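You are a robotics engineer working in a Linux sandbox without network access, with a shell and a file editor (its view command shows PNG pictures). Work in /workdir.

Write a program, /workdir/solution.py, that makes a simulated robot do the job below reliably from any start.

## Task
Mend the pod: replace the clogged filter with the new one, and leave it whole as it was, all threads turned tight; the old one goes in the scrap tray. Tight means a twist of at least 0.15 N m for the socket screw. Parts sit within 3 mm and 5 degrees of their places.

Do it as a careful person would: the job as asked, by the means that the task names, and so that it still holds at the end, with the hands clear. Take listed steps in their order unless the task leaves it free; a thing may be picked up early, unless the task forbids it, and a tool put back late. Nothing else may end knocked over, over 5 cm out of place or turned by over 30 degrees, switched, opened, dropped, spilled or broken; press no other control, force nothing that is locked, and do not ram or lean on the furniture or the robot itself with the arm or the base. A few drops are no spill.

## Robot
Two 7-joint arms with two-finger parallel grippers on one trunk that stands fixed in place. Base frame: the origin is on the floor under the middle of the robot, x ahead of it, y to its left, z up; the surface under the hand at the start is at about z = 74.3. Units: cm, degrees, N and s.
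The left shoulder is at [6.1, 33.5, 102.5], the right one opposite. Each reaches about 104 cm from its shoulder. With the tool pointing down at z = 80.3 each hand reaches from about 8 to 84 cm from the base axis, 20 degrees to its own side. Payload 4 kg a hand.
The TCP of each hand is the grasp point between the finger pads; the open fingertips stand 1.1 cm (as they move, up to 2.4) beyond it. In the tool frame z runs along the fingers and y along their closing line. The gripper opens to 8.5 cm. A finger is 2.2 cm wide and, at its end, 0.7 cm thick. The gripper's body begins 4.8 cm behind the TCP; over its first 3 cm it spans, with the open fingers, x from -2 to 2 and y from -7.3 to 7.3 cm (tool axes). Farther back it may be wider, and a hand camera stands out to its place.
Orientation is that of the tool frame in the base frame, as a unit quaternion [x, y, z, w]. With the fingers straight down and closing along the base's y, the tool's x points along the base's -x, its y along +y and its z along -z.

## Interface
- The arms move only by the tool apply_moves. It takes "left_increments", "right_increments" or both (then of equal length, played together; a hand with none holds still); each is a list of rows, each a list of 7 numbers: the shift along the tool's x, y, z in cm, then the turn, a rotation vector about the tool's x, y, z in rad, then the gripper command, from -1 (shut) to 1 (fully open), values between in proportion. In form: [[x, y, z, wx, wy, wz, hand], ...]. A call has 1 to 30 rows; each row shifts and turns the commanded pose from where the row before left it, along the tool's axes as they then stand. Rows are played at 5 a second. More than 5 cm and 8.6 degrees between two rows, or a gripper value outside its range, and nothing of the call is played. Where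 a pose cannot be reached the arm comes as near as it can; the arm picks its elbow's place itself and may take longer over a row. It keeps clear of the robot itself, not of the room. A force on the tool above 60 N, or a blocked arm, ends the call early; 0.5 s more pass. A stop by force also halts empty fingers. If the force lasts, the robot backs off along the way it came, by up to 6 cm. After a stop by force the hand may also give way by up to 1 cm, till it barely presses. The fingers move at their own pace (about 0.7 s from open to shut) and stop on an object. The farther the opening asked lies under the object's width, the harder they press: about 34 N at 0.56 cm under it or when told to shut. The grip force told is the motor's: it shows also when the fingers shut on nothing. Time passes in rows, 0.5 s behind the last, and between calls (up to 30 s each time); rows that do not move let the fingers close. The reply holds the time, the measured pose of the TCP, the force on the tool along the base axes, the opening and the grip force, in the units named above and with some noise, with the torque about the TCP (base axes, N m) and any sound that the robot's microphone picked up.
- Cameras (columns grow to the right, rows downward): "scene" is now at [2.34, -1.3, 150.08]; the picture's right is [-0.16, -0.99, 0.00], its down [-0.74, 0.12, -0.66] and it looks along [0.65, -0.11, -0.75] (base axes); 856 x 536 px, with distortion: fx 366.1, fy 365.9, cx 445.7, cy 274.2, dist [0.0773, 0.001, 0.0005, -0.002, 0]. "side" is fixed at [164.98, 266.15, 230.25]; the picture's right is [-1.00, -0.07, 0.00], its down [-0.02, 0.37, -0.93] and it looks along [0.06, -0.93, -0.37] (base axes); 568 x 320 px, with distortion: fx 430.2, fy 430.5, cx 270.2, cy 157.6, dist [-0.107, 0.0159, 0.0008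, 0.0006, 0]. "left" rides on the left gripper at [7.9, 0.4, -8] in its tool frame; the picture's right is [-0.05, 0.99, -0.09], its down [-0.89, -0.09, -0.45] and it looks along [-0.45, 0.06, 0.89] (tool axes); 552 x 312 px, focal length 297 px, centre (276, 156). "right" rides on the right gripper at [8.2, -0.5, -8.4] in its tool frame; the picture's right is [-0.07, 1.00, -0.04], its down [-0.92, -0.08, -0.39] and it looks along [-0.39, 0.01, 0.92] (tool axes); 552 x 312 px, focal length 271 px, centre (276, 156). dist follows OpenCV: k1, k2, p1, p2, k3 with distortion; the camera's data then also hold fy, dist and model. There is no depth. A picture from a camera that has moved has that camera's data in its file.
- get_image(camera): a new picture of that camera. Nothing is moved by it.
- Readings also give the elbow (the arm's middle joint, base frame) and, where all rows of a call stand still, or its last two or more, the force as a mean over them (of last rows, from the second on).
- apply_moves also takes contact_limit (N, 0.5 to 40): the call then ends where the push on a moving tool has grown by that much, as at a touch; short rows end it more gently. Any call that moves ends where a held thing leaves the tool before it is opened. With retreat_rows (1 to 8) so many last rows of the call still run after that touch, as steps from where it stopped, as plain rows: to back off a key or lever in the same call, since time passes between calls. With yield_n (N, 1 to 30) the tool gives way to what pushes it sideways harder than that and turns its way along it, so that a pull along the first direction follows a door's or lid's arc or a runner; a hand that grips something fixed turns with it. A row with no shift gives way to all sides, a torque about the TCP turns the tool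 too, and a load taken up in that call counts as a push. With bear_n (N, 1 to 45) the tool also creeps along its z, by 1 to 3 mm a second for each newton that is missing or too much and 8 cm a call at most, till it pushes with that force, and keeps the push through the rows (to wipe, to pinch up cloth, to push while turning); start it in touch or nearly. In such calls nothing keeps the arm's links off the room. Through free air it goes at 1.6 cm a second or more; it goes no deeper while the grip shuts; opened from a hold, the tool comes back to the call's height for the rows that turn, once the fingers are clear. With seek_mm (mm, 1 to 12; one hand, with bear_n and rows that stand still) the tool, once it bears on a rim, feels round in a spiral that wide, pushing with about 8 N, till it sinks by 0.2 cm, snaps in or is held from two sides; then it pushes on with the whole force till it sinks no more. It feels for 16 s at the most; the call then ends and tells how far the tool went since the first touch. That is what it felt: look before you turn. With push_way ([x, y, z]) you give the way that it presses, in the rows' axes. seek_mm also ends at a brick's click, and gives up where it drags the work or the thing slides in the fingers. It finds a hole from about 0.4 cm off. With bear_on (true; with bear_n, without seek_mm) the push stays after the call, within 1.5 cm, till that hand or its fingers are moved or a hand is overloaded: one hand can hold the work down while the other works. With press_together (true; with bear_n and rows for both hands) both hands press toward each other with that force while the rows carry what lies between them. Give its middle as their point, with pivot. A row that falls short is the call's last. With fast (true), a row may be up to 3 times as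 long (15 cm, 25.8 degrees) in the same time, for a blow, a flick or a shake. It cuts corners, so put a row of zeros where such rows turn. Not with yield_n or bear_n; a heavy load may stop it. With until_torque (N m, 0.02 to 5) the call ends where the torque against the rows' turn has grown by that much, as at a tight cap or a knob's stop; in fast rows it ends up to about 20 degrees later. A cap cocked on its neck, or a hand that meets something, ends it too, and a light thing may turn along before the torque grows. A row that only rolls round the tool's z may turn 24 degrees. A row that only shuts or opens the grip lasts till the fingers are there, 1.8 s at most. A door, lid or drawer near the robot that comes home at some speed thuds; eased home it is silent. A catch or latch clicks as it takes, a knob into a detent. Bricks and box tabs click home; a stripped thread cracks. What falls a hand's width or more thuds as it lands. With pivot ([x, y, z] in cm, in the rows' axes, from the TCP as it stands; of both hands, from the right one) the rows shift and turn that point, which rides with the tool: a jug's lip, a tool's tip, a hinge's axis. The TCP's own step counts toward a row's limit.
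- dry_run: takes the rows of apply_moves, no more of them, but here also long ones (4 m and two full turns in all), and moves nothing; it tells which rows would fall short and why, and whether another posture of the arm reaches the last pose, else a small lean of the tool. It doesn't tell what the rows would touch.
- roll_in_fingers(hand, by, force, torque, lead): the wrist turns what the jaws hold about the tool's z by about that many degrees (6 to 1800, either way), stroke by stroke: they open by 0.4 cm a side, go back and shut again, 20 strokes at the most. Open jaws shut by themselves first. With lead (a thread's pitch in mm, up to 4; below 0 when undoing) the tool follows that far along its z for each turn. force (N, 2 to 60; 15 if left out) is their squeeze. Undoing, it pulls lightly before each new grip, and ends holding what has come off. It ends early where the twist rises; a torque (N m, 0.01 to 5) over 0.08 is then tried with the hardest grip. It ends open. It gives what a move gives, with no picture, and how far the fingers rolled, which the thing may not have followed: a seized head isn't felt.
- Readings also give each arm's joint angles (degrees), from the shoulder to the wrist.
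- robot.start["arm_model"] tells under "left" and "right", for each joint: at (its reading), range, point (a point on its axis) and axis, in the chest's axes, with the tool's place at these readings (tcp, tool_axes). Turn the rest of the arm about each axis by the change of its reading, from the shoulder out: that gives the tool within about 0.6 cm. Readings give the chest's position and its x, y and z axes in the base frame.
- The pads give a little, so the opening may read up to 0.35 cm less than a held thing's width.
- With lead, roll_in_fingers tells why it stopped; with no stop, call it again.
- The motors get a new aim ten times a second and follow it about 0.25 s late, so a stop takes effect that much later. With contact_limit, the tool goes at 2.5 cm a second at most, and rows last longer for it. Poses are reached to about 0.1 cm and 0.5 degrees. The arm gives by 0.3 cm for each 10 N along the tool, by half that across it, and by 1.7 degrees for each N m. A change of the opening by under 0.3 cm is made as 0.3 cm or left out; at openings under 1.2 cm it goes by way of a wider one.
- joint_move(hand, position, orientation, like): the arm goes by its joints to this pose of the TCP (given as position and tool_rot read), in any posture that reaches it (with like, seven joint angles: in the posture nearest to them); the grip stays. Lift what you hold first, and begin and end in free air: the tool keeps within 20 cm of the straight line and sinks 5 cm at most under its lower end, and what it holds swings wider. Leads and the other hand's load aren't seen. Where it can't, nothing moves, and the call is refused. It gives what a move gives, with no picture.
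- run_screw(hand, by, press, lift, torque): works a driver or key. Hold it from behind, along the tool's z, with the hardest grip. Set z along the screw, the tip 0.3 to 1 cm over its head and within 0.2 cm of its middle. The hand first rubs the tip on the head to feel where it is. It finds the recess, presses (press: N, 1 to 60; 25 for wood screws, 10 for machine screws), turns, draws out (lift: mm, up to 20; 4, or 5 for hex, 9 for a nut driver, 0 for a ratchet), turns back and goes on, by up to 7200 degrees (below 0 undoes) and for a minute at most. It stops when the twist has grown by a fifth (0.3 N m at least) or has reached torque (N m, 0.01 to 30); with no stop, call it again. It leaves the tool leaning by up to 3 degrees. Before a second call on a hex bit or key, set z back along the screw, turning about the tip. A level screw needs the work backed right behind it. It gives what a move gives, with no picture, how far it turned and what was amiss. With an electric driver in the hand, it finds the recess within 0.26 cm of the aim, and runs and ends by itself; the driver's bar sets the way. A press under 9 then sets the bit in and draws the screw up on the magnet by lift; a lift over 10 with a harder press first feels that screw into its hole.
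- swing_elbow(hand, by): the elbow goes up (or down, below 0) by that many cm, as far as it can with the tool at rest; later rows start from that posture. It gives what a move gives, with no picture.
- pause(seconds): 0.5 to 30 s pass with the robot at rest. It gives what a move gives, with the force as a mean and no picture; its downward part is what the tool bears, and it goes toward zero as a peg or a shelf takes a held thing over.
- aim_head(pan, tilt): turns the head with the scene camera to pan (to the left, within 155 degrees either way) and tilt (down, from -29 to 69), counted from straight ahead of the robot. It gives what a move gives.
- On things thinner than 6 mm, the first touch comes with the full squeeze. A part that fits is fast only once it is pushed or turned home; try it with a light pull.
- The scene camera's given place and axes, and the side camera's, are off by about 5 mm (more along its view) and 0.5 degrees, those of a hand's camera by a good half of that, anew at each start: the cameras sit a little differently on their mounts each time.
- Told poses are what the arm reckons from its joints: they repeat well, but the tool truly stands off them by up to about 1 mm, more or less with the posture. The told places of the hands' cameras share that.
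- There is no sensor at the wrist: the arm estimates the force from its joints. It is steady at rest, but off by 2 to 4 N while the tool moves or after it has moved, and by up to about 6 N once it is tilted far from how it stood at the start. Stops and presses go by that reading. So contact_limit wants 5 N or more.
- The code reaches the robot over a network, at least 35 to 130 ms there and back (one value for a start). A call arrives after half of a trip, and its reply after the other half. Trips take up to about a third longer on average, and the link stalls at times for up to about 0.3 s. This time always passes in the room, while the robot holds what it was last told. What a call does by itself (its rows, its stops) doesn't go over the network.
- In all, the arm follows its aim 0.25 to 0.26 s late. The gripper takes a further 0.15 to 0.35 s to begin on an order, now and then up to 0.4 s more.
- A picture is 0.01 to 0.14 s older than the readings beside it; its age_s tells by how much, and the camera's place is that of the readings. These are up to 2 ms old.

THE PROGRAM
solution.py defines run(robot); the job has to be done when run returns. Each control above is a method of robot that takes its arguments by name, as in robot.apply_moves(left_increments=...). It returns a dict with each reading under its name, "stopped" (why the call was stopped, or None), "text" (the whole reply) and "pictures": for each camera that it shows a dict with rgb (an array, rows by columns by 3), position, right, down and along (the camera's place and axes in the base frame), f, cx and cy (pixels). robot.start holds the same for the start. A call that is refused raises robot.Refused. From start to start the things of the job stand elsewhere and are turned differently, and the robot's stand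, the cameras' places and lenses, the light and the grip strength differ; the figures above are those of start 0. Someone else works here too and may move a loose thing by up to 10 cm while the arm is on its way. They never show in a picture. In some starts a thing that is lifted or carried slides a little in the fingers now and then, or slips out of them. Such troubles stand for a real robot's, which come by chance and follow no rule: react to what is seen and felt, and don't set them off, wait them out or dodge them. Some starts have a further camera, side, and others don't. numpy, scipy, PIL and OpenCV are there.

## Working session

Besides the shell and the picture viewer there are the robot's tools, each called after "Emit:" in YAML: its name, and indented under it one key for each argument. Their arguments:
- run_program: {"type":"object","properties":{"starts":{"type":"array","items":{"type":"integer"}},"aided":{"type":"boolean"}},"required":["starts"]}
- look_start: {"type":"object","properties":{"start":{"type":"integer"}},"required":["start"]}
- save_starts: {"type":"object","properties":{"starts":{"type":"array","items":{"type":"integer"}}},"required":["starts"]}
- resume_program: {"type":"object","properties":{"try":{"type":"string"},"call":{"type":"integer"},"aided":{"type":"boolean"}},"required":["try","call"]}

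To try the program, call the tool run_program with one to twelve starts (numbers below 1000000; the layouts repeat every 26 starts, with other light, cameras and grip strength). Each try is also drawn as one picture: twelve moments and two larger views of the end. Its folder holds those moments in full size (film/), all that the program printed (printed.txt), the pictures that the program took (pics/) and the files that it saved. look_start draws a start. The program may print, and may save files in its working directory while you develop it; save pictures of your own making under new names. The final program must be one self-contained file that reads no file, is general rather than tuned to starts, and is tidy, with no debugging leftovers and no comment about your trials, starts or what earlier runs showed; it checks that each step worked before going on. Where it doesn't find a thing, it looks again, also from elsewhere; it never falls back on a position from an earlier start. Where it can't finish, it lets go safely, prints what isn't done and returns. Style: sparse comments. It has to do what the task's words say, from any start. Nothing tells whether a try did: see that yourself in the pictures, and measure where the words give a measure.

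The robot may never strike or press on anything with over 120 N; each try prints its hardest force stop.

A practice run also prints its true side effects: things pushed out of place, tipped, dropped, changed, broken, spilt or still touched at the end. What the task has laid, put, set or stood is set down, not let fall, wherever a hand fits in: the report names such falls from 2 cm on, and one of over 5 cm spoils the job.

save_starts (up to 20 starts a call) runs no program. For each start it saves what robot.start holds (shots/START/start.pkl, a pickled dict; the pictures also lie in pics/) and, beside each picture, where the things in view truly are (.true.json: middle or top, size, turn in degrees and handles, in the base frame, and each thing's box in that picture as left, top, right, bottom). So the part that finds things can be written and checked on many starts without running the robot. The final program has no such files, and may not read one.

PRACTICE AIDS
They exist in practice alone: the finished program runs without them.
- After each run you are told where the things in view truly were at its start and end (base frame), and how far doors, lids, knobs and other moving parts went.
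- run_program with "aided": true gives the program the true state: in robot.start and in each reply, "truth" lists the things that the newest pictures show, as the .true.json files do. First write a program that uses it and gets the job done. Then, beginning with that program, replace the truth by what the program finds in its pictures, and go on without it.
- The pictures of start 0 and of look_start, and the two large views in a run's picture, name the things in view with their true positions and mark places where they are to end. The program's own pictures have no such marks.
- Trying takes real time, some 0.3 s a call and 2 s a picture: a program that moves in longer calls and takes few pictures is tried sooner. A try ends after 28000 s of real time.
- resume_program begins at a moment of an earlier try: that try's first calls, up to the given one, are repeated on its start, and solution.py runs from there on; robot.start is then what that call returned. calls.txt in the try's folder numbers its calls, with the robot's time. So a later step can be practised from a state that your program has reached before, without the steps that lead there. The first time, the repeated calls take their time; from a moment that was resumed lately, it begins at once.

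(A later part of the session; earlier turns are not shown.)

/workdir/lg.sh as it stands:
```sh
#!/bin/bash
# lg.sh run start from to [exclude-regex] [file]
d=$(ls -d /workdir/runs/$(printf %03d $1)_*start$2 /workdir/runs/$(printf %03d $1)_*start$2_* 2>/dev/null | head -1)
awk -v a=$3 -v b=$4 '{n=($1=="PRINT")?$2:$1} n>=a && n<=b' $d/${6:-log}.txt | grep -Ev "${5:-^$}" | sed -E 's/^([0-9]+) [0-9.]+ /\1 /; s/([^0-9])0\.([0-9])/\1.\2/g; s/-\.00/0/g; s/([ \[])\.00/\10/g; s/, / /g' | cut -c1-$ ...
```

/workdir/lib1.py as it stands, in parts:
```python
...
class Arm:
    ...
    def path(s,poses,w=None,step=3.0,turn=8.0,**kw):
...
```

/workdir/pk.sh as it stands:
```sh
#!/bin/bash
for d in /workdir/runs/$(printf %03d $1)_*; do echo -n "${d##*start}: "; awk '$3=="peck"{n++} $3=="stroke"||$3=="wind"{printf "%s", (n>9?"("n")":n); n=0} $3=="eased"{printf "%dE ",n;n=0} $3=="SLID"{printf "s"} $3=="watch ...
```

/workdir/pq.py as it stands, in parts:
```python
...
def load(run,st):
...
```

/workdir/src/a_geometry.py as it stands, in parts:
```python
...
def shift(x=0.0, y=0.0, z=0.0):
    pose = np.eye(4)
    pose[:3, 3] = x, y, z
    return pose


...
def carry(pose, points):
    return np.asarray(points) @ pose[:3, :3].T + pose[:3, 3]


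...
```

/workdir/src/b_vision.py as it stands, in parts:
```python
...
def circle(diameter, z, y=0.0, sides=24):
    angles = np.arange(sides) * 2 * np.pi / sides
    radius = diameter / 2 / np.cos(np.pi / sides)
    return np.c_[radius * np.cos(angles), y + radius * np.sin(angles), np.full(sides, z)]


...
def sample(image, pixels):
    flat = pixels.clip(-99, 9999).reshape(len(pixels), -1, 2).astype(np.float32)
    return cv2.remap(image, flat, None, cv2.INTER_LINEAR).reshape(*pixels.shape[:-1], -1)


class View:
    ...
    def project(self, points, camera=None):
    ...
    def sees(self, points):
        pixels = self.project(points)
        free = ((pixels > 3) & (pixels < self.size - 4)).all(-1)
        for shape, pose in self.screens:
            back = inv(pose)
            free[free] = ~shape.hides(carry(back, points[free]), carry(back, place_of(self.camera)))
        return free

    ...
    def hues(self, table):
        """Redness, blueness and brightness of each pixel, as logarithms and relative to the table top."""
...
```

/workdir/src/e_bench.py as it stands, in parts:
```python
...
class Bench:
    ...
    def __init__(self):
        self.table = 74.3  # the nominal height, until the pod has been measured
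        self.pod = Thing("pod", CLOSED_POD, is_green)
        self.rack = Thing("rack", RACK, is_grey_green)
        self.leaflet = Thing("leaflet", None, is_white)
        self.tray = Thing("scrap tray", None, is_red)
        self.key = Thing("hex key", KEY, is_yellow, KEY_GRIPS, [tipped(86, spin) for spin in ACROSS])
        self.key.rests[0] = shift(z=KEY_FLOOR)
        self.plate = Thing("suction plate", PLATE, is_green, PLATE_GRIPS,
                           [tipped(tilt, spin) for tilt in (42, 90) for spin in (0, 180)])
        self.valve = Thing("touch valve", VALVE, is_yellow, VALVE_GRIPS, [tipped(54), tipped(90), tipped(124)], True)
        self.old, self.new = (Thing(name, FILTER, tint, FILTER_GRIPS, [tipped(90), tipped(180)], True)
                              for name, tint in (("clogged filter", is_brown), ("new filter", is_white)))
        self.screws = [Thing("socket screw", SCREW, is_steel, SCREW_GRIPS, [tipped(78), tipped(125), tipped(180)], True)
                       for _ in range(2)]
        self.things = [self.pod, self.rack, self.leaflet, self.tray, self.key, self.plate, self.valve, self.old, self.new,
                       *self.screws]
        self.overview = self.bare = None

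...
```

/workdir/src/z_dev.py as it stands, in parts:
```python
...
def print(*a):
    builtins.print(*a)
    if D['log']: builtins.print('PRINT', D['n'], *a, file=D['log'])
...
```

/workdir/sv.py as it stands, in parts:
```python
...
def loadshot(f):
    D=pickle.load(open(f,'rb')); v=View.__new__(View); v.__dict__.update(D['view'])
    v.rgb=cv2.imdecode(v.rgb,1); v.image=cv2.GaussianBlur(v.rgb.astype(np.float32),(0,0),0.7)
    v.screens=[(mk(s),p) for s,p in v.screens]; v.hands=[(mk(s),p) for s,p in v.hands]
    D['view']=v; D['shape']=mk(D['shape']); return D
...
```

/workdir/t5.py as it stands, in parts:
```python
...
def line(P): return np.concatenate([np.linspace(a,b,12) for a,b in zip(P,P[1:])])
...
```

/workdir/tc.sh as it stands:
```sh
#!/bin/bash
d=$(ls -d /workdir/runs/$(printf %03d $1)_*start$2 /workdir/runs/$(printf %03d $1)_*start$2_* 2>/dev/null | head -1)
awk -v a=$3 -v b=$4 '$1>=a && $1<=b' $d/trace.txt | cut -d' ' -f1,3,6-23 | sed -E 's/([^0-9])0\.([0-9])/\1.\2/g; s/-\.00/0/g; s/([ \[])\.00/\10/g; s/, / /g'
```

View /workdir/pics/a.png

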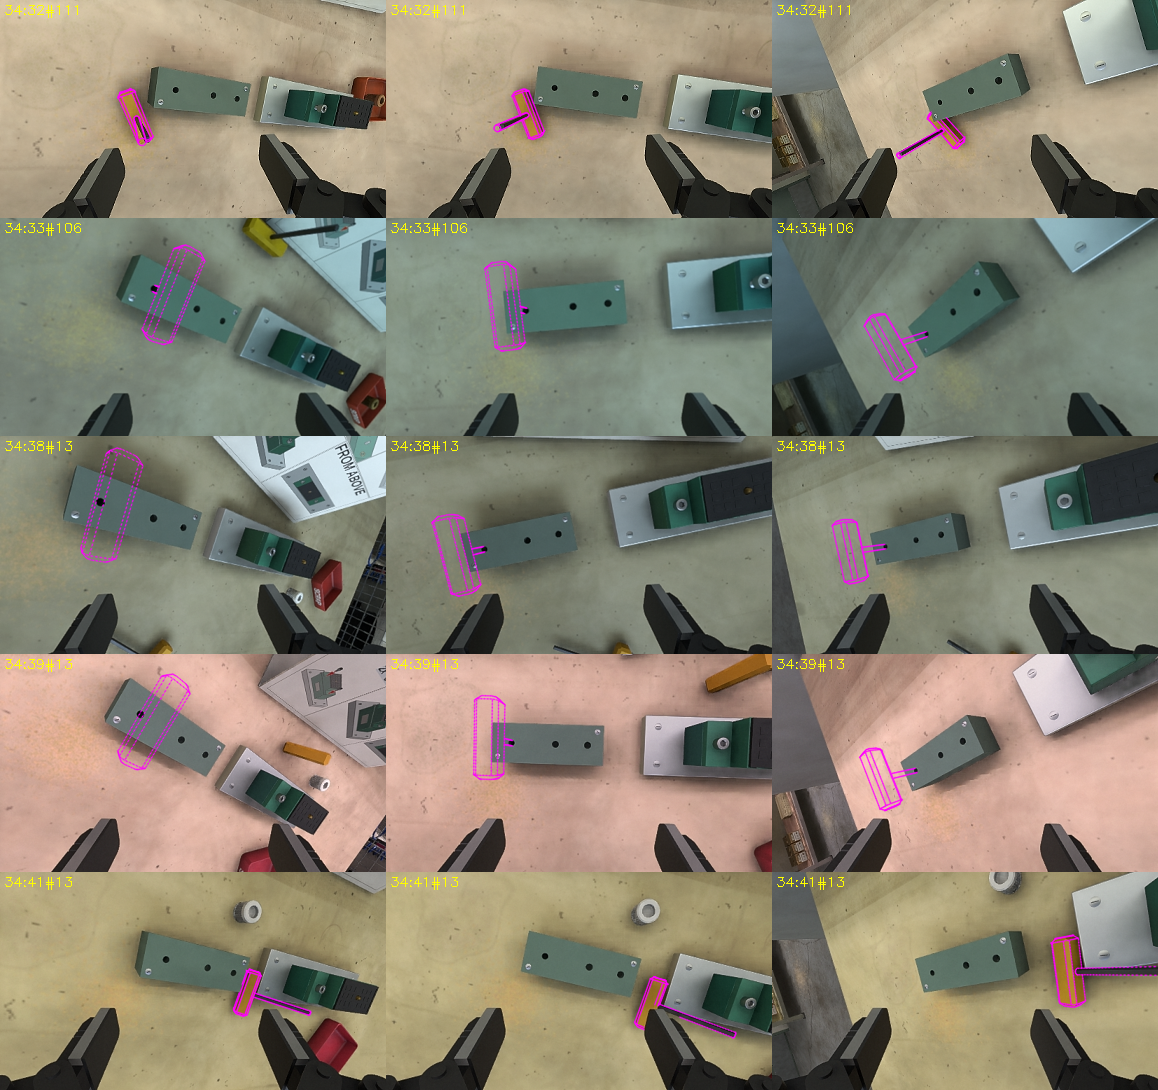

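```bash
cd /workdir && python3 lv.py 34:27 60 34:28 60 34:35 61 34:38 70 34:40 64 34:32 100 s=2 crop=190x170 c=6; for s in 30:0:50 34:40:75 38:40:62 41:40:110; do IFS=: read a b c <<<$s; echo == $a; W=160 ./lg.sh 34 $a $b $c 'reg|watch|calib|follow' | head -22; done
```

```text
== 30
0 STEP find the pod
4 spot pod [.43 .65] ERR [-1.75 -.76 .25] yaw 7.6/7.0 tilt .0/0 #1
10 pod [67.79 22.12 74.03 0 0 7.37] [.79 .92 .84] ERR [-.01 .02 -.02] yaw 7.4/7.0 tilt .0/0 #2
13 pod [67.66 22.17 74.05 0 0 7.33] [.94] ERR [-.14 .07 0] yaw 7.3/7.0 tilt .0/0 #3
13 STEP find the tray and the new filter
16 spot hex key [.35 .37 .57] ERR [-.25 -.51 -.07] yaw 7.7/7.0 tilt .0/0 #4
16 spot rack [] #5
16 tray [84.13 .12] [11.86 10.03] 83.72 .96
16 spot new filter [.46 .47 .75] ERR [.09 .27 -.07] yaw -.0/189.0 tilt .0/0 #6
18 spot rack [] #7
21 spot rack [] #8
23 spot rack [] #9
25 spot rack [] #10
27 spot rack [] #11
29 spot rack [] #12
31 spot rack [] #13
33 spot rack [] #14
35 spot rack [] #15
38 spot rack [] #16
40 spot rack [] #17
43 spot rack [] #18
45 spot rack [] #19
== 34
40 INJECT hex key move [-.20 15.41 8.19] 0
PRINT 40 Trying again: the hex key slipped out of the fingers.
47 locate hex key 780 0 [.51 .59 .60 .73] ERR [.16 .04 -.07] yaw 68.0/248.0 tilt 89.7/90 #13
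47 plan hex key left [.27 64.89] [4.00 -10.51] [51.00 9.00 74.85] 89.73 86.00 2.20
55 taken 2.20 54.80 ERR [.01 -.11 -.08] yaw -111.6/200.0 tilt 89.7/90
58 gauge [.70 .56 .71 .71 .56 .57] [-.02 -.03 -.29] ERR [-.02 -.03 .03] yaw 128.9/133.0 tilt 85.7/86 #16
62 put hex key [.06 -.03 .06]
71 locate hex key 671 0 [.05 .70 .75 .76] ERR [.05 -.07 -.35] yaw 131.8/132.0 tilt 86.0/90 #17
71 plan hex key left [30.00 -79.55] [56.00 100.20] [65.10 51.01 75.02] 86.00 0 7.60
== 38
41 INJECT hex key move [-.29 18.40 8.07] 2.00
PRINT 41 Trying again: the left arm was stopped on its way.
42 reply creep [heard: thud stopped in row 4 (left hand): the held thing left the tool; the commanded pose is now the measured one]
43 reply move [heard: thud thud]
48 locate hex key 0 2 [0 .05] ERR [18.31 12.26 5.07] yaw 7.5/-25.0 tilt .5/90 #13
50 spot hex key [.53] ERR [-.13 -.08 -.40] yaw -24.4/-25.0 tilt 86.0/90 #14
56 locate hex key 567 0 [0 .05 .75] ERR [-.02 -.16 -.40] yaw 155.0/-25.0 tilt 86.0/90 #15
56 plan hex key left [45.00 109.15] [41.00 67.14] [62.90 43.75 75.37] 86.00 0 7.60
== 41
40 INJECT hex key move [-.26 25.94 8.31] 0
40 reply move [heard: thud stopped in row 2 (left hand): the force on the tool passed its limit at 60 N (the readings are from after the stop); the commanded po
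PRINT 40 Trying again: the hex key slipped out of the fingers.
47 locate hex key 394 1 [.62 .63 .65 .77] ERR [-.02 -.08 -.03] yaw -176.6/184.0 tilt 123.3/124 #13
47 plan hex key left [22.32 -107.02] [15.00 -16.77] [45.00 21.00 73.87] 123.32 86.00 7.60
55 taken 7.60 83.70 ERR [-.01 .03 -.03] yaw -175.9/183.0 tilt 123.3/124
58 gauge [.82 .82 .82 .82 .82 .58] [.04 0 .03] ERR [-.03 0 -.01] yaw 59.3/64.0 tilt 86.3/87 #16
62 put hex key [.03 -.04 .07]
71 locate hex key 673 0 [.54 .69 .72 .78] ERR [-.03 -.03 .11] yaw 127.8/57.0 tilt 90.1/90 #17
71 plan hex key left [10.92 -17.68] [15.00 -16.77] [45.00 21.00 73.87] 90.09 86.00 7.60
79 taken 7.60 81.70 ERR [.07 -.04 .11] yaw -41.3/60.0 tilt 90.1/90
82 gauge [.81 .81 .81 .81 .81 .63] [.03 .02 -.02] ERR [-.02 -.08 .05] yaw 55.1/64.0 tilt 86.1/86 #20
86 put hex key [.12 .03 .15]
95 locate hex key 670 0 [.70 .73 .78 .83] ERR [0 -.04 .11] yaw -52.3/57.0 tilt 90.1/90 #21
95 plan hex key left [10.92 -17.87] [15.00 -16.77] [45.00 21.00 73.87] 90.09 86.00 7.60
103 taken 7.60 82.20 ERR [.06 .01 .11] yaw -52.7/234.0 tilt 90.1/90
106 gauge [.82 .82 .82 .82 .82 .58] [0 0 .08] ERR [.03 0 .03] yaw 56.5/62.0 tilt 86.2/86 #24
110 put hex key [.09 -.02 .19]
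```

View /workdir/pics/a.png

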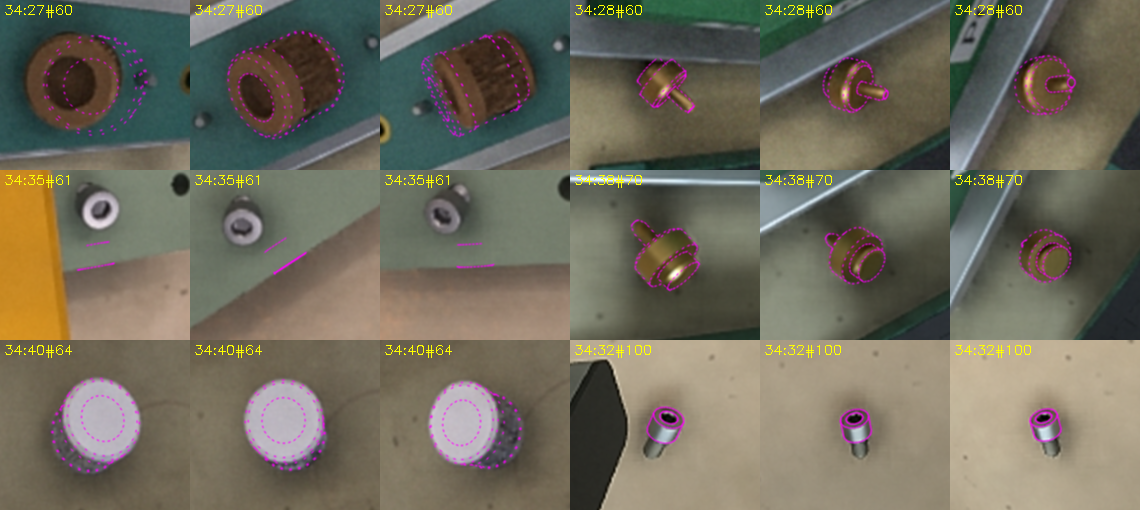

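```bash
cd /workdir && for s in 32 33; do grep -B7 -A3 "plate slipped" runs/034_start$s/log.txt | grep -v "STEP\|follow" | cut -c1-170 | head -24; done; grep -h "left the tool" runs/034_*/log.txt | cut -c1-100
```

```text
373 653.0 plan suction plate left [0.00 -78.34] [0.00 -73.40] [57.00 21.00 73.05] 0.00 0.00 5.20
381 663.8 taken 5.20 42.60 ERR [0.04 0.01 -0.10] yaw 3.6/3.0 tilt 0.0/0
382 666.4 reply creep [stopped in row 10 (left hand): the held thing left the tool; the commanded pose is now the measured one]
PRINT 382 Trying again: the suction plate slipped out of the fingers.
389 675.5 locate suction plate 1034 0 [0.18 0.27 0.90 0.95] ERR [0.02 0.05 -0.10] yaw 3.4/3.0 tilt 0.0/0 #62
389 675.5 plan suction plate left [0.00 -78.36] [0.00 -73.40] [57.00 21.00 73.05] 0.00 0.00 5.20
--
513 835.6 plan suction plate left [0.00 -73.39] [0.00 -78.34] [68.13 23.93 79.25] 0.00 0.00 5.20
521 845.8 taken 5.20 42.80 ERR [0.02 0.06 -0.10] yaw 3.2/3.0 tilt 0.2/0
524 850.3 INJECT suction plate move [-5.60 -1.11 11.31] 4.70
PRINT 524 Trying again: the suction plate slipped out of the fingers.
531 861.9 locate suction plate 2228 0 [0.48 0.50 0.85 0.90] ERR [0.00 -0.00 -0.10] yaw 2.3/2.0 tilt 0.0/0 #89
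531 861.9 plan suction plate left [0.00 -74.96] [0.00 -78.34] [68.13 23.93 79.25] 0.00 0.00 5.20
292 502.6 plan suction plate left [0.00 -63.85] [0.00 -59.56] [54.00 15.00 73.50] 0.00 0.00 5.20
300 512.6 taken 5.20 50.10 ERR [0.03 -0.03 -0.05] yaw 10.2/10.0 tilt 0.2/0
301 515.5 reply creep [stopped in row 10 (left hand): the held thing left the tool; the commanded pose is now the measured one]
PRINT 301 Trying again: the suction plate slipped out of the fingers.
308 528.1 locate suction plate 1218 0 [0.27 0.28 0.85 0.90] ERR [0.07 0.11 -0.05] yaw 10.1/10.0 tilt 0.0/0 #51
308 528.1 plan suction plate left [0.00 -63.60] [0.00 -59.56] [54.00 15.00 73.50] 0.00 0.00 5.20
316 543.2 taken 5.20 49.90 ERR [0.05 0.05 -0.05] yaw 10.3/10.0 tilt 0.1/0
318 548.3 reply move [heard: thud stopped in row 8 (left hand): the held thing left the tool; the commanded pose is now the measured one]
PRINT 318 Trying again: the suction plate slipped out of the fingers.
325 561.2 locate suction plate 1724 0 [0.49 0.69 0.87 0.92] ERR [0.07 0.08 -0.05] yaw 10.4/10.0 tilt 0.0/0 #54
325 561.2 plan suction plate left [0.00 -59.09] [0.00 -59.56] [54.00 15.00 73.50] 0.00 0.00 5.20
--
454 731.7 plan suction plate left [0.00 -59.87] [0.00 -63.85] [66.93 15.23 79.70] 0.00 0.00 5.20
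462 741.2 taken 5.20 50.20 ERR [0.11 0.01 -0.05] yaw 10.1/10.0 tilt 0.2/0
464 744.5 reply move [stopped in row 7 (left hand): the held thing left the tool; the commanded pose is now the measured one]
PRINT 464 Trying again: the suction plate slipped out of the fingers.
471 757.2 locate suction plate 2383 3 [0.39 0.40 0.41 0.47] ERR [2.88 1.65 -1.38] yaw -170.1/5.0 tilt 170.7/90 #82
473 789.5 spot suction plate [0.70] ERR [-0.13 0.14 -0.12] yaw -175.2/5.0 tilt 90.0/90 #83
479 799.7 locate suction plate 1915 3 [0.39 0.45 0.61 0.66] ERR [0.01 0.09 -0.12] yaw 4.7/5.0 tilt 90.0/90 #84
382 666.4 reply creep [stopped in row 10 (left hand): the held thing left the tool; the commanded po
301 515.5 reply creep [stopped in row 10 (left hand): the held thing left the tool; the commanded po
318 548.3 reply move [heard: thud stopped in row 8 (left hand): the held thing left the tool; the co
464 744.5 reply move [stopped in row 7 (left hand): the held thing left the tool; the commanded pose
42 82.7 reply creep [heard: thud stopped in row 4 (left hand): the held thing left the tool; the com
42 79.5 reply creep [stopped in row 4 (left hand): the held thing left the tool; the commanded pose 
```

```bash
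cd /workdir && ./tc.sh 34 33 297 302;  ./tc.sh 34 33 315 319; ./tc.sh 34 33 332 338; ./tc.sh 34 33 461 465; ./tc.sh 34 32 380 383; sed -n '301,303p' runs/034_start33/calls.txt | cut -c1-300; ./pk.sh 34 | cut -c1-330
```

```text
298 move [66.90 15.20 82.49] d [-.02 .03 .02] [.18 -.15 .06] F [1.4 -3.2 .2] .02 w 6.84 .0
299 set_fingers [66.92 15.19 82.51] d [.01 .01 .03] [.09 -.07 .03] F [-.1 -3.3 1.0] .0 w 5.2 50.1
301 creep [66.88 15.15 87.31] d [-.03 -.03 .03] [.09 -.07 .03] F [-1.5 -2.6 -1.2] -.07 w 4.52 .0
302 creep [66.86 15.12 90.88] d [-.01 -.02 .07] [0 0 0] F [.3 -2.6 -.8] -.13 w 4.52 .1
315 set_fingers [66.95 15.17 82.49] d [0 .01 .02] [-.04 -.04 .06] F [.4 -1.5 .5] .02 w 5.2 49.9
317 creep [67.00 15.09 87.33] d [.05 -.07 .06] [-.04 -.04 .06] F [.6 -4.0 -2.5] .0 w 5.2 49.8
318 move [54.63 15.04 78.90] d [.63 .02 1.01] [.18 -1.11 .09] F [-1.3 -3.7 1.1] .02 w 4.68 .1
319 creep [54.70 15.06 82.40] d [.14 .03 0] [-.09 .07 0] F [-.4 -1.6 -.7] -.17 w 4.68 .0
332 set_fingers [55.57 14.40 76.31] d [.03 .01 .04] [.04 .41 .15] F [.7 -2.6 1.2] .08 w 5.2 50.4
334 creep [55.58 14.43 77.49] d [.04 .04 .02] [.04 .41 .15] F [-.2 -1.8 -1.5] -.26 w 5.2 49.7
335 move [53.99 15.01 77.89] d [-.01 .03 -.02] [.12 .16 .09] F [-.3 -2.2 -.9] -.02 w 5.2 50.3
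337 creep [54.01 14.93 76.72] d [.01 -.05 .01] [-.04 .14 .02] F [-.7 -1.6 -1.0] .09 w 5.2 50.1
338 lower [54.03 14.95 76.76] d [.03 -.03 .05] [-.04 .14 .09] F [-.8 -1.5 -.9] .08 w 5.2 49.9
461 set_fingers [54.01 15.02 76.23] d [0 .02 0] [-.05 .12 .52] F [-.1 -2.2 -.4] .05 w 5.2 50.2
463 creep [54.07 15.05 77.44] d [.06 .05 .01] [-.12 .03 .52] F [.8 -2.8 -3.5] -.2 w 5.2 50.0
464 move [64.79 15.07 89.83] d [-2.14 -.17 2.20] [.22 .02 .09] F [-.8 -1.8 -.1] .0 w 4.52 .1
465 creep [64.82 15.00 93.36] d [.03 -.06 .03] [-.07 -.09 0] F [.7 -2.1 -.6] -.12 w 4.52 .1
380 set_fingers [68.14 23.91 82.10] d [-.02 -.01 .05] [.12 -.04 .04] F [.5 2.0 -.2] .1 w 5.21 42.6
382 creep [68.14 23.93 86.90] d [-.02 .01 .05] [-.03 -.20 .12] F [.4 -.1 -1.8] .09 w 4.58 .0
383 creep [68.07 23.85 90.40] d [-.06 -.08 0] [0 0 -.16] F [-1.3 .9 -1.5] .19 w 4.65 .1
301 515.5 s apply_moves
302 517.5 s apply_moves
303 521.8 s apply_moves
27:  K58: w2111111 w1[!134]  w K58: w111111 wrr S35:r S32: P34: V29: F34:[!360] [!417]  F33:s[!448]  F34:r V34: P34: S33:[!547]  S33: S33:[!585]  S32: K58: w1111111E  w1111111E  wr[!960] [!961] 
28:  K56: w2111111 w1[!134]  w K57: w[!173]  w K56: w111111 w S32: S31: P33: V27:[!362] [!412] [!440] [!447] [!497] [!504] [!511] [!518] [!570] [!577] [!578] [!580] 
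29:  K58: w1111111 w1111111 w S31: S28: P28: V25: F26:[!285]  F28:[!308]  F27:r V28: P27: S31: S22:[!419]  S23: K59: w1111111E  w311111E  w[!793] [!794] 
30: [!48] [!50] 
32:  K55:[!41]  K56: P54: w[!84]  w K55: w K55: w2111111 w1111111 w S33:[!324]  S34: S34: P42:[!382]  P43: V32: F33: F32:[!464]  F32: V32: P42:[!524]  P43: S35: S42:[!589]  S33: S33: K55:[!648] [!655] [!662] [!669] [!676] [!683] [!690] [!697] [!704] [!711] [!712] [!714] 
33:  K85: w1111111 w11111[!155]  w K85: w11 w S50: S50:sr P50:[!301]  P49:[!318]  P50: V49: F49: F49:[!405]  F49: V49: P50:[!464]  F50: P50: S51: S50:[!561]  S50: K86:[!599] [!619] [!626] [!633] [!640] [!647] [!654] [!661] [!668] [!675] [!676] [!678] 
34:  K54:[!40]  K54: P54: w[!83]  w P54: w[!117]  w P54: w[!151]  w P53: w[!185]  w P54: w[!219]  w P54: w[!253]  w P54: w[!287]  w P54: w[!321]  w[!370] [!372] [!375] 
35:  K43: w1111111111111 w11111111111111111111111111 w S23:[!377] [!384] [!391] [!398] [!405] [!412] [!419] [!426] [!433] [!440] [!441] [!443] 
38:  K60:[!41]  P59: w[!92]  K60: w2111111 w1111[!227]  wr K61: w111 wr S34:r S34:[!363]  S35: P35:s V35:[!423] [!430] [!456] [!514] [!516] 
39:  K41:[!40] [!84] [!91] [!98] [!105] [!112] [!119] [!126] [!133] [!140] [!141] [!143] 
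40:  K58:[!41]  K57: w1111111 w1111111 w S31: S32: P33:[!264]  P34: V28: F28:s F22:[!348] [!357] [!369] [!378] [!390] [!402] [!414] [!426] [!438] [!450] [!451] [!453] 
41:  K85:[!40]  P83: P81: P82: P83: P82: P83:[!185]  P83: P83: P82: P83: P83: P84:[!330]  P83: P82: P83: P83: P82: P83:[!475]  P83: P84: P83: P83: P84: P82:[!620]  P83: P83: P82: P84: P83: P83:[!765]  P83: P83: P82: P83: P83: P82:[!910]  P83: P83: P82: P83: P83: P81:[!1055]  P83: P83: P83: P84: P83: P83:[!1200]  P83: P82: P82: P
```

```bash
cd /workdir && cat > t9.py <<'EOF'
import sys; sys.path.insert(0,'src')
from sv import *
from e_bench import *
import collections
R=collections.defaultdict(list)
for d in sorted(glob.glob('runs/03[34]_*')):
    table=None; seen=set()
    for f in sorted(glob.glob(d+'/s*.pkl')):
        D=pickle.load(open(f,'rb')); w=D['text'].split()[0]
        if w=='pod': table=D['pose'][2,3]; P=D['pose']
        if table is None or w not in('spot','follow','pod'): continue
        scene=not D['view']['hands']; k=(D['name'],scene,w)
        if k in seen: continue
        pose=D['pose']
        if D['name']=='rack': pose=P@shift(-.5,26)
        if pose is None: continue
        seen.add(k); D=loadshot(f); v=D['view']; H=v.hues(table)
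        core=carry(pose,D['shape'].core); core=core[v.sees(core)]
        if len(core): R[D['name'],scene].append((d.split('start')[1],np.median(sample(H,v.project(core)),0)))
        if w=='pod' or (scene and D['name']=='rack'):
            c=carry(P,[(x,y,1.95) for x in(-1,1) for y in(-11.5,11.5)]); R['foot',scene].append((d.split('start')[1],np.median(sample(H,v.project(c)),0)))
pickle.dump(dict(R),open('/tmp/hues.pkl','wb'))
im=np.full((640,1100,3),255,np.uint8); cols={'pod':(0,160,0),'rack':(120,120,0),'hex key':(0,200,230),'new filter':(255,0,255),'socket screw':(255,0,0),'touch valve':(0,120,255),'clogged filter':(0,0,150),'suction plate':(0,80,0),'foot':(0,0,0)}
px=lambda r,b:(int(650+r*600),int(200-b*300))
for t in np.arange(-1.4,1,.2): cv2.line(im,px(t,-2),px(t,2),(220,)*3); cv2.line(im,px(-2,t),px(2,t),(220,)*3); cv2.putText(im,f'{t:.1f}',px(t,.6),0,.4,0); cv2.putText(im,f'{t:.1f}',px(-1.07,t),0,.4,0)
for i,(n,c) in enumerate(cols.items()): cv2.putText(im,n,(60,420+20*i),0,.5,c)
for (n,sc),L in R.items():
    for s,h in L: cv2.circle(im,px(h[0],h[1]),4,cols[n],1 if sc else -1)
    A=np.array([h for s,h in L]); print(n,sc,len(A),A.min(0).round(2),A.max(0).round(2),[(s,h.round(2).tolist()) for s,h in L if s=='30' and n=='rack'])
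cv2.imwrite('pics/a.png',im)
EOF
python3 t9.py
```

```text
pod False 22 [-0.51 -0.02 -1.05] [-0.08  0.23 -0.44] []
foot False 22 [-0.15  0.07 -0.14] [-0.03  0.31  0.44] []
hex key True 23 [ 0.   -1.36 -0.27] [ 0.25 -0.01  0.16] []
rack True 22 [-0.35 -0.01 -0.74] [-0.14  0.24 -0.2 ] [('30', [-0.14000000059604645, 0.12999999523162842, -0.27000001072883606])]
foot True 22 [-0.19  0.07 -0.06] [-0.05  0.3   0.49] []
new filter True 19 [-0.17  0.08  0.12] [-0.05  0.25  0.51] []
new filter False 21 [-0.18  0.09  0.1 ] [-0.04  0.28  0.51] []
rack False 22 [-0.33 -0.17 -0.73] [-0.04  0.23 -0.06] [('30', [-0.12999999523162842, 0.14000000059604645, -0.3499999940395355])]
hex key False 25 [ 0.1  -1.7  -0.73] [ 0.29 -0.58  0.16] []
socket screw False 18 [-0.16  0.06 -0.86] [-0.05  0.31  0.35] []
suction plate False 14 [-0.56  0.01 -0.9 ] [-0.28  0.24 -0.56] []
touch valve False 16 [ 0.03 -0.67 -0.78] [ 0.19 -0.06  0.19] []
clogged filter False 11 [ 0.06 -0.32 -0.63] [ 0.22 -0.08 -0.36] []
socket screw True 2 [-0.05  0.03 -0.32] [-0.03  0.03  0.31] []
touch valve True 3 [ 0.12 -0.29 -0.71] [ 0.13 -0.1  -0.39] []
```

View /workdir/pics/a.png

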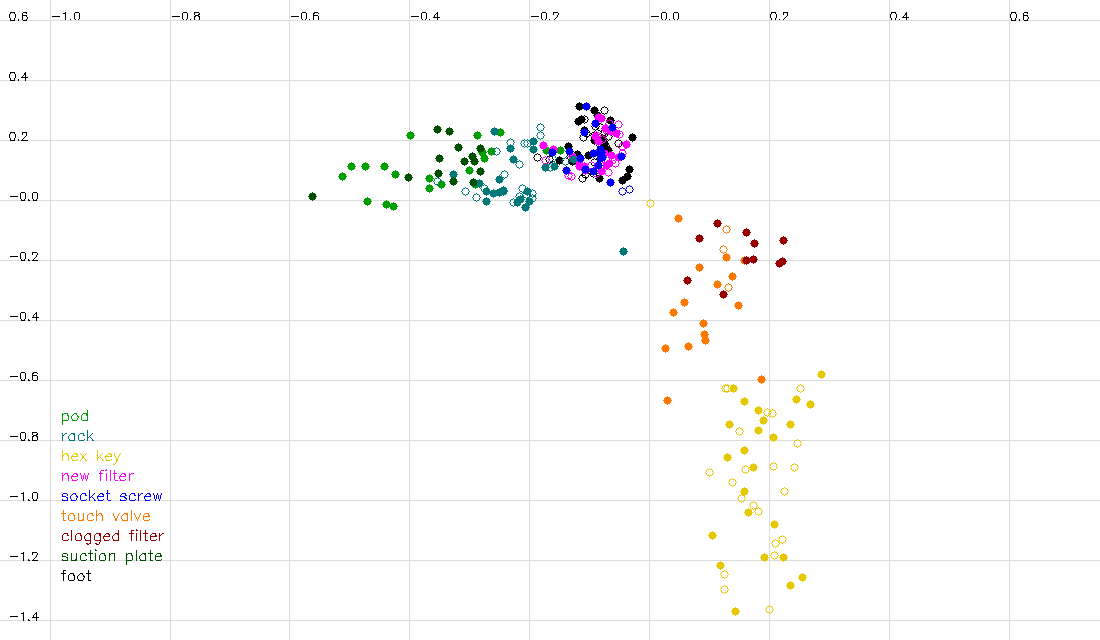

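```bash
cd /workdir && grep -h "locate touch\|locate clog\|follow clog" runs/034_start{27,28,38}/log.txt | cut -c1-130 | sed -n '1,16p'; python3 lv.py 34:27 60 34:40 64 34:28 60 34:38 70 34:32 100 s=5 crop=290x290 c=4 v=12
```

```text
351 601.4 follow clogged filter 0.77 [0.06 0.07 0.00 0.00 0.00 0.00] ERR [-0.08 0.14 -0.08] yaw 8.1/8.0 tilt 0.0/0 #58
354 604.2 follow clogged filter 0.76 [0.01 -0.01 0.00 0.00 0.00 0.00] ERR [-0.07 0.13 -0.08] yaw 8.1/8.0 tilt 0.0/0 #59
371 638.2 locate clogged filter 1709 3 [0.41 0.42 0.45 0.46] ERR [-0.07 -0.23 1.01] yaw -84.8/3.0 tilt 47.2/44 #60
408 713.1 locate clogged filter 1325 3 [0.35 0.37 0.38 0.40] ERR [0.00 -0.48 0.80] yaw -82.3/3.0 tilt 90.0/44 #75
414 728.0 locate clogged filter 1167 3 [0.50 0.52 0.53 0.55] ERR [-0.19 0.90 0.94] yaw 102.5/3.0 tilt 137.7/44 #76
417 746.4 follow clogged filter 0.08 [0.19 0.03 0.17 2.34 0.00 -2.57] ERR [-0.13 0.66 0.94] yaw 103.0/3.0 tilt 137.7/44 #77
427 767.3 locate clogged filter 1717 3 [0.43 0.44 0.45 0.56] ERR [-0.07 -0.18 0.60] yaw -83.1/3.0 tilt 62.9/44 #78
429 778.8 follow clogged filter 0.80 [-0.01 -0.04 0.01 -1.11 0.00 -0.57] ERR [-0.08 -0.17 0.60] yaw -85.3/3.0 tilt 62.9/44 #79
432 781.6 follow clogged filter 0.64 [-0.05 -0.17 0.09 -3.51 0.00 -1.79] ERR [-0.17 -0.07 0.60] yaw -89.2/3.0 tilt 62.9/44 #80
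448 801.0 follow clogged filter 0.77 [-1.26 0.42 0.00 0.00 0.00 0.00] ERR [-0.03 0.01 -0.08] yaw 110.8/199.0 tilt 0.0/0 #83
458 823.0 locate clogged filter 6940 0 [0.77 0.78 0.81 0.82] ERR [-0.06 0.02 -0.08] yaw -0.0/199.0 tilt 0.0/0 #84
461 830.3 follow clogged filter 0.77 [-0.03 0.01 0.00 0.00 0.00 0.00] ERR [-0.08 0.03 -0.08] yaw -0.0/199.0 tilt 0.0/0 #85
369 604.9 locate touch valve 759 3 [0.44 0.45 0.46 0.47] ERR [0.08 0.04 -0.10] yaw 54.5/-49.0 tilt 54.0/49 #60
390 649.0 locate touch valve 1076 3 [0.43 0.44 0.46 0.47] ERR [0.08 0.06 -0.10] yaw 51.7/-49.0 tilt 54.0/49 #68
412 696.9 locate touch valve 751 3 [0.53 0.54 0.55 0.56] ERR [0.05 0.08 -0.09] yaw 51.9/-49.0 tilt 54.0/49 #76
419 715.3 locate touch valve 945 3 [0.47 0.48 0.50 0.51] ERR [0.06 0.05 -0.10] yaw 54.5/-49.0 tilt 54.0/49 #77
```

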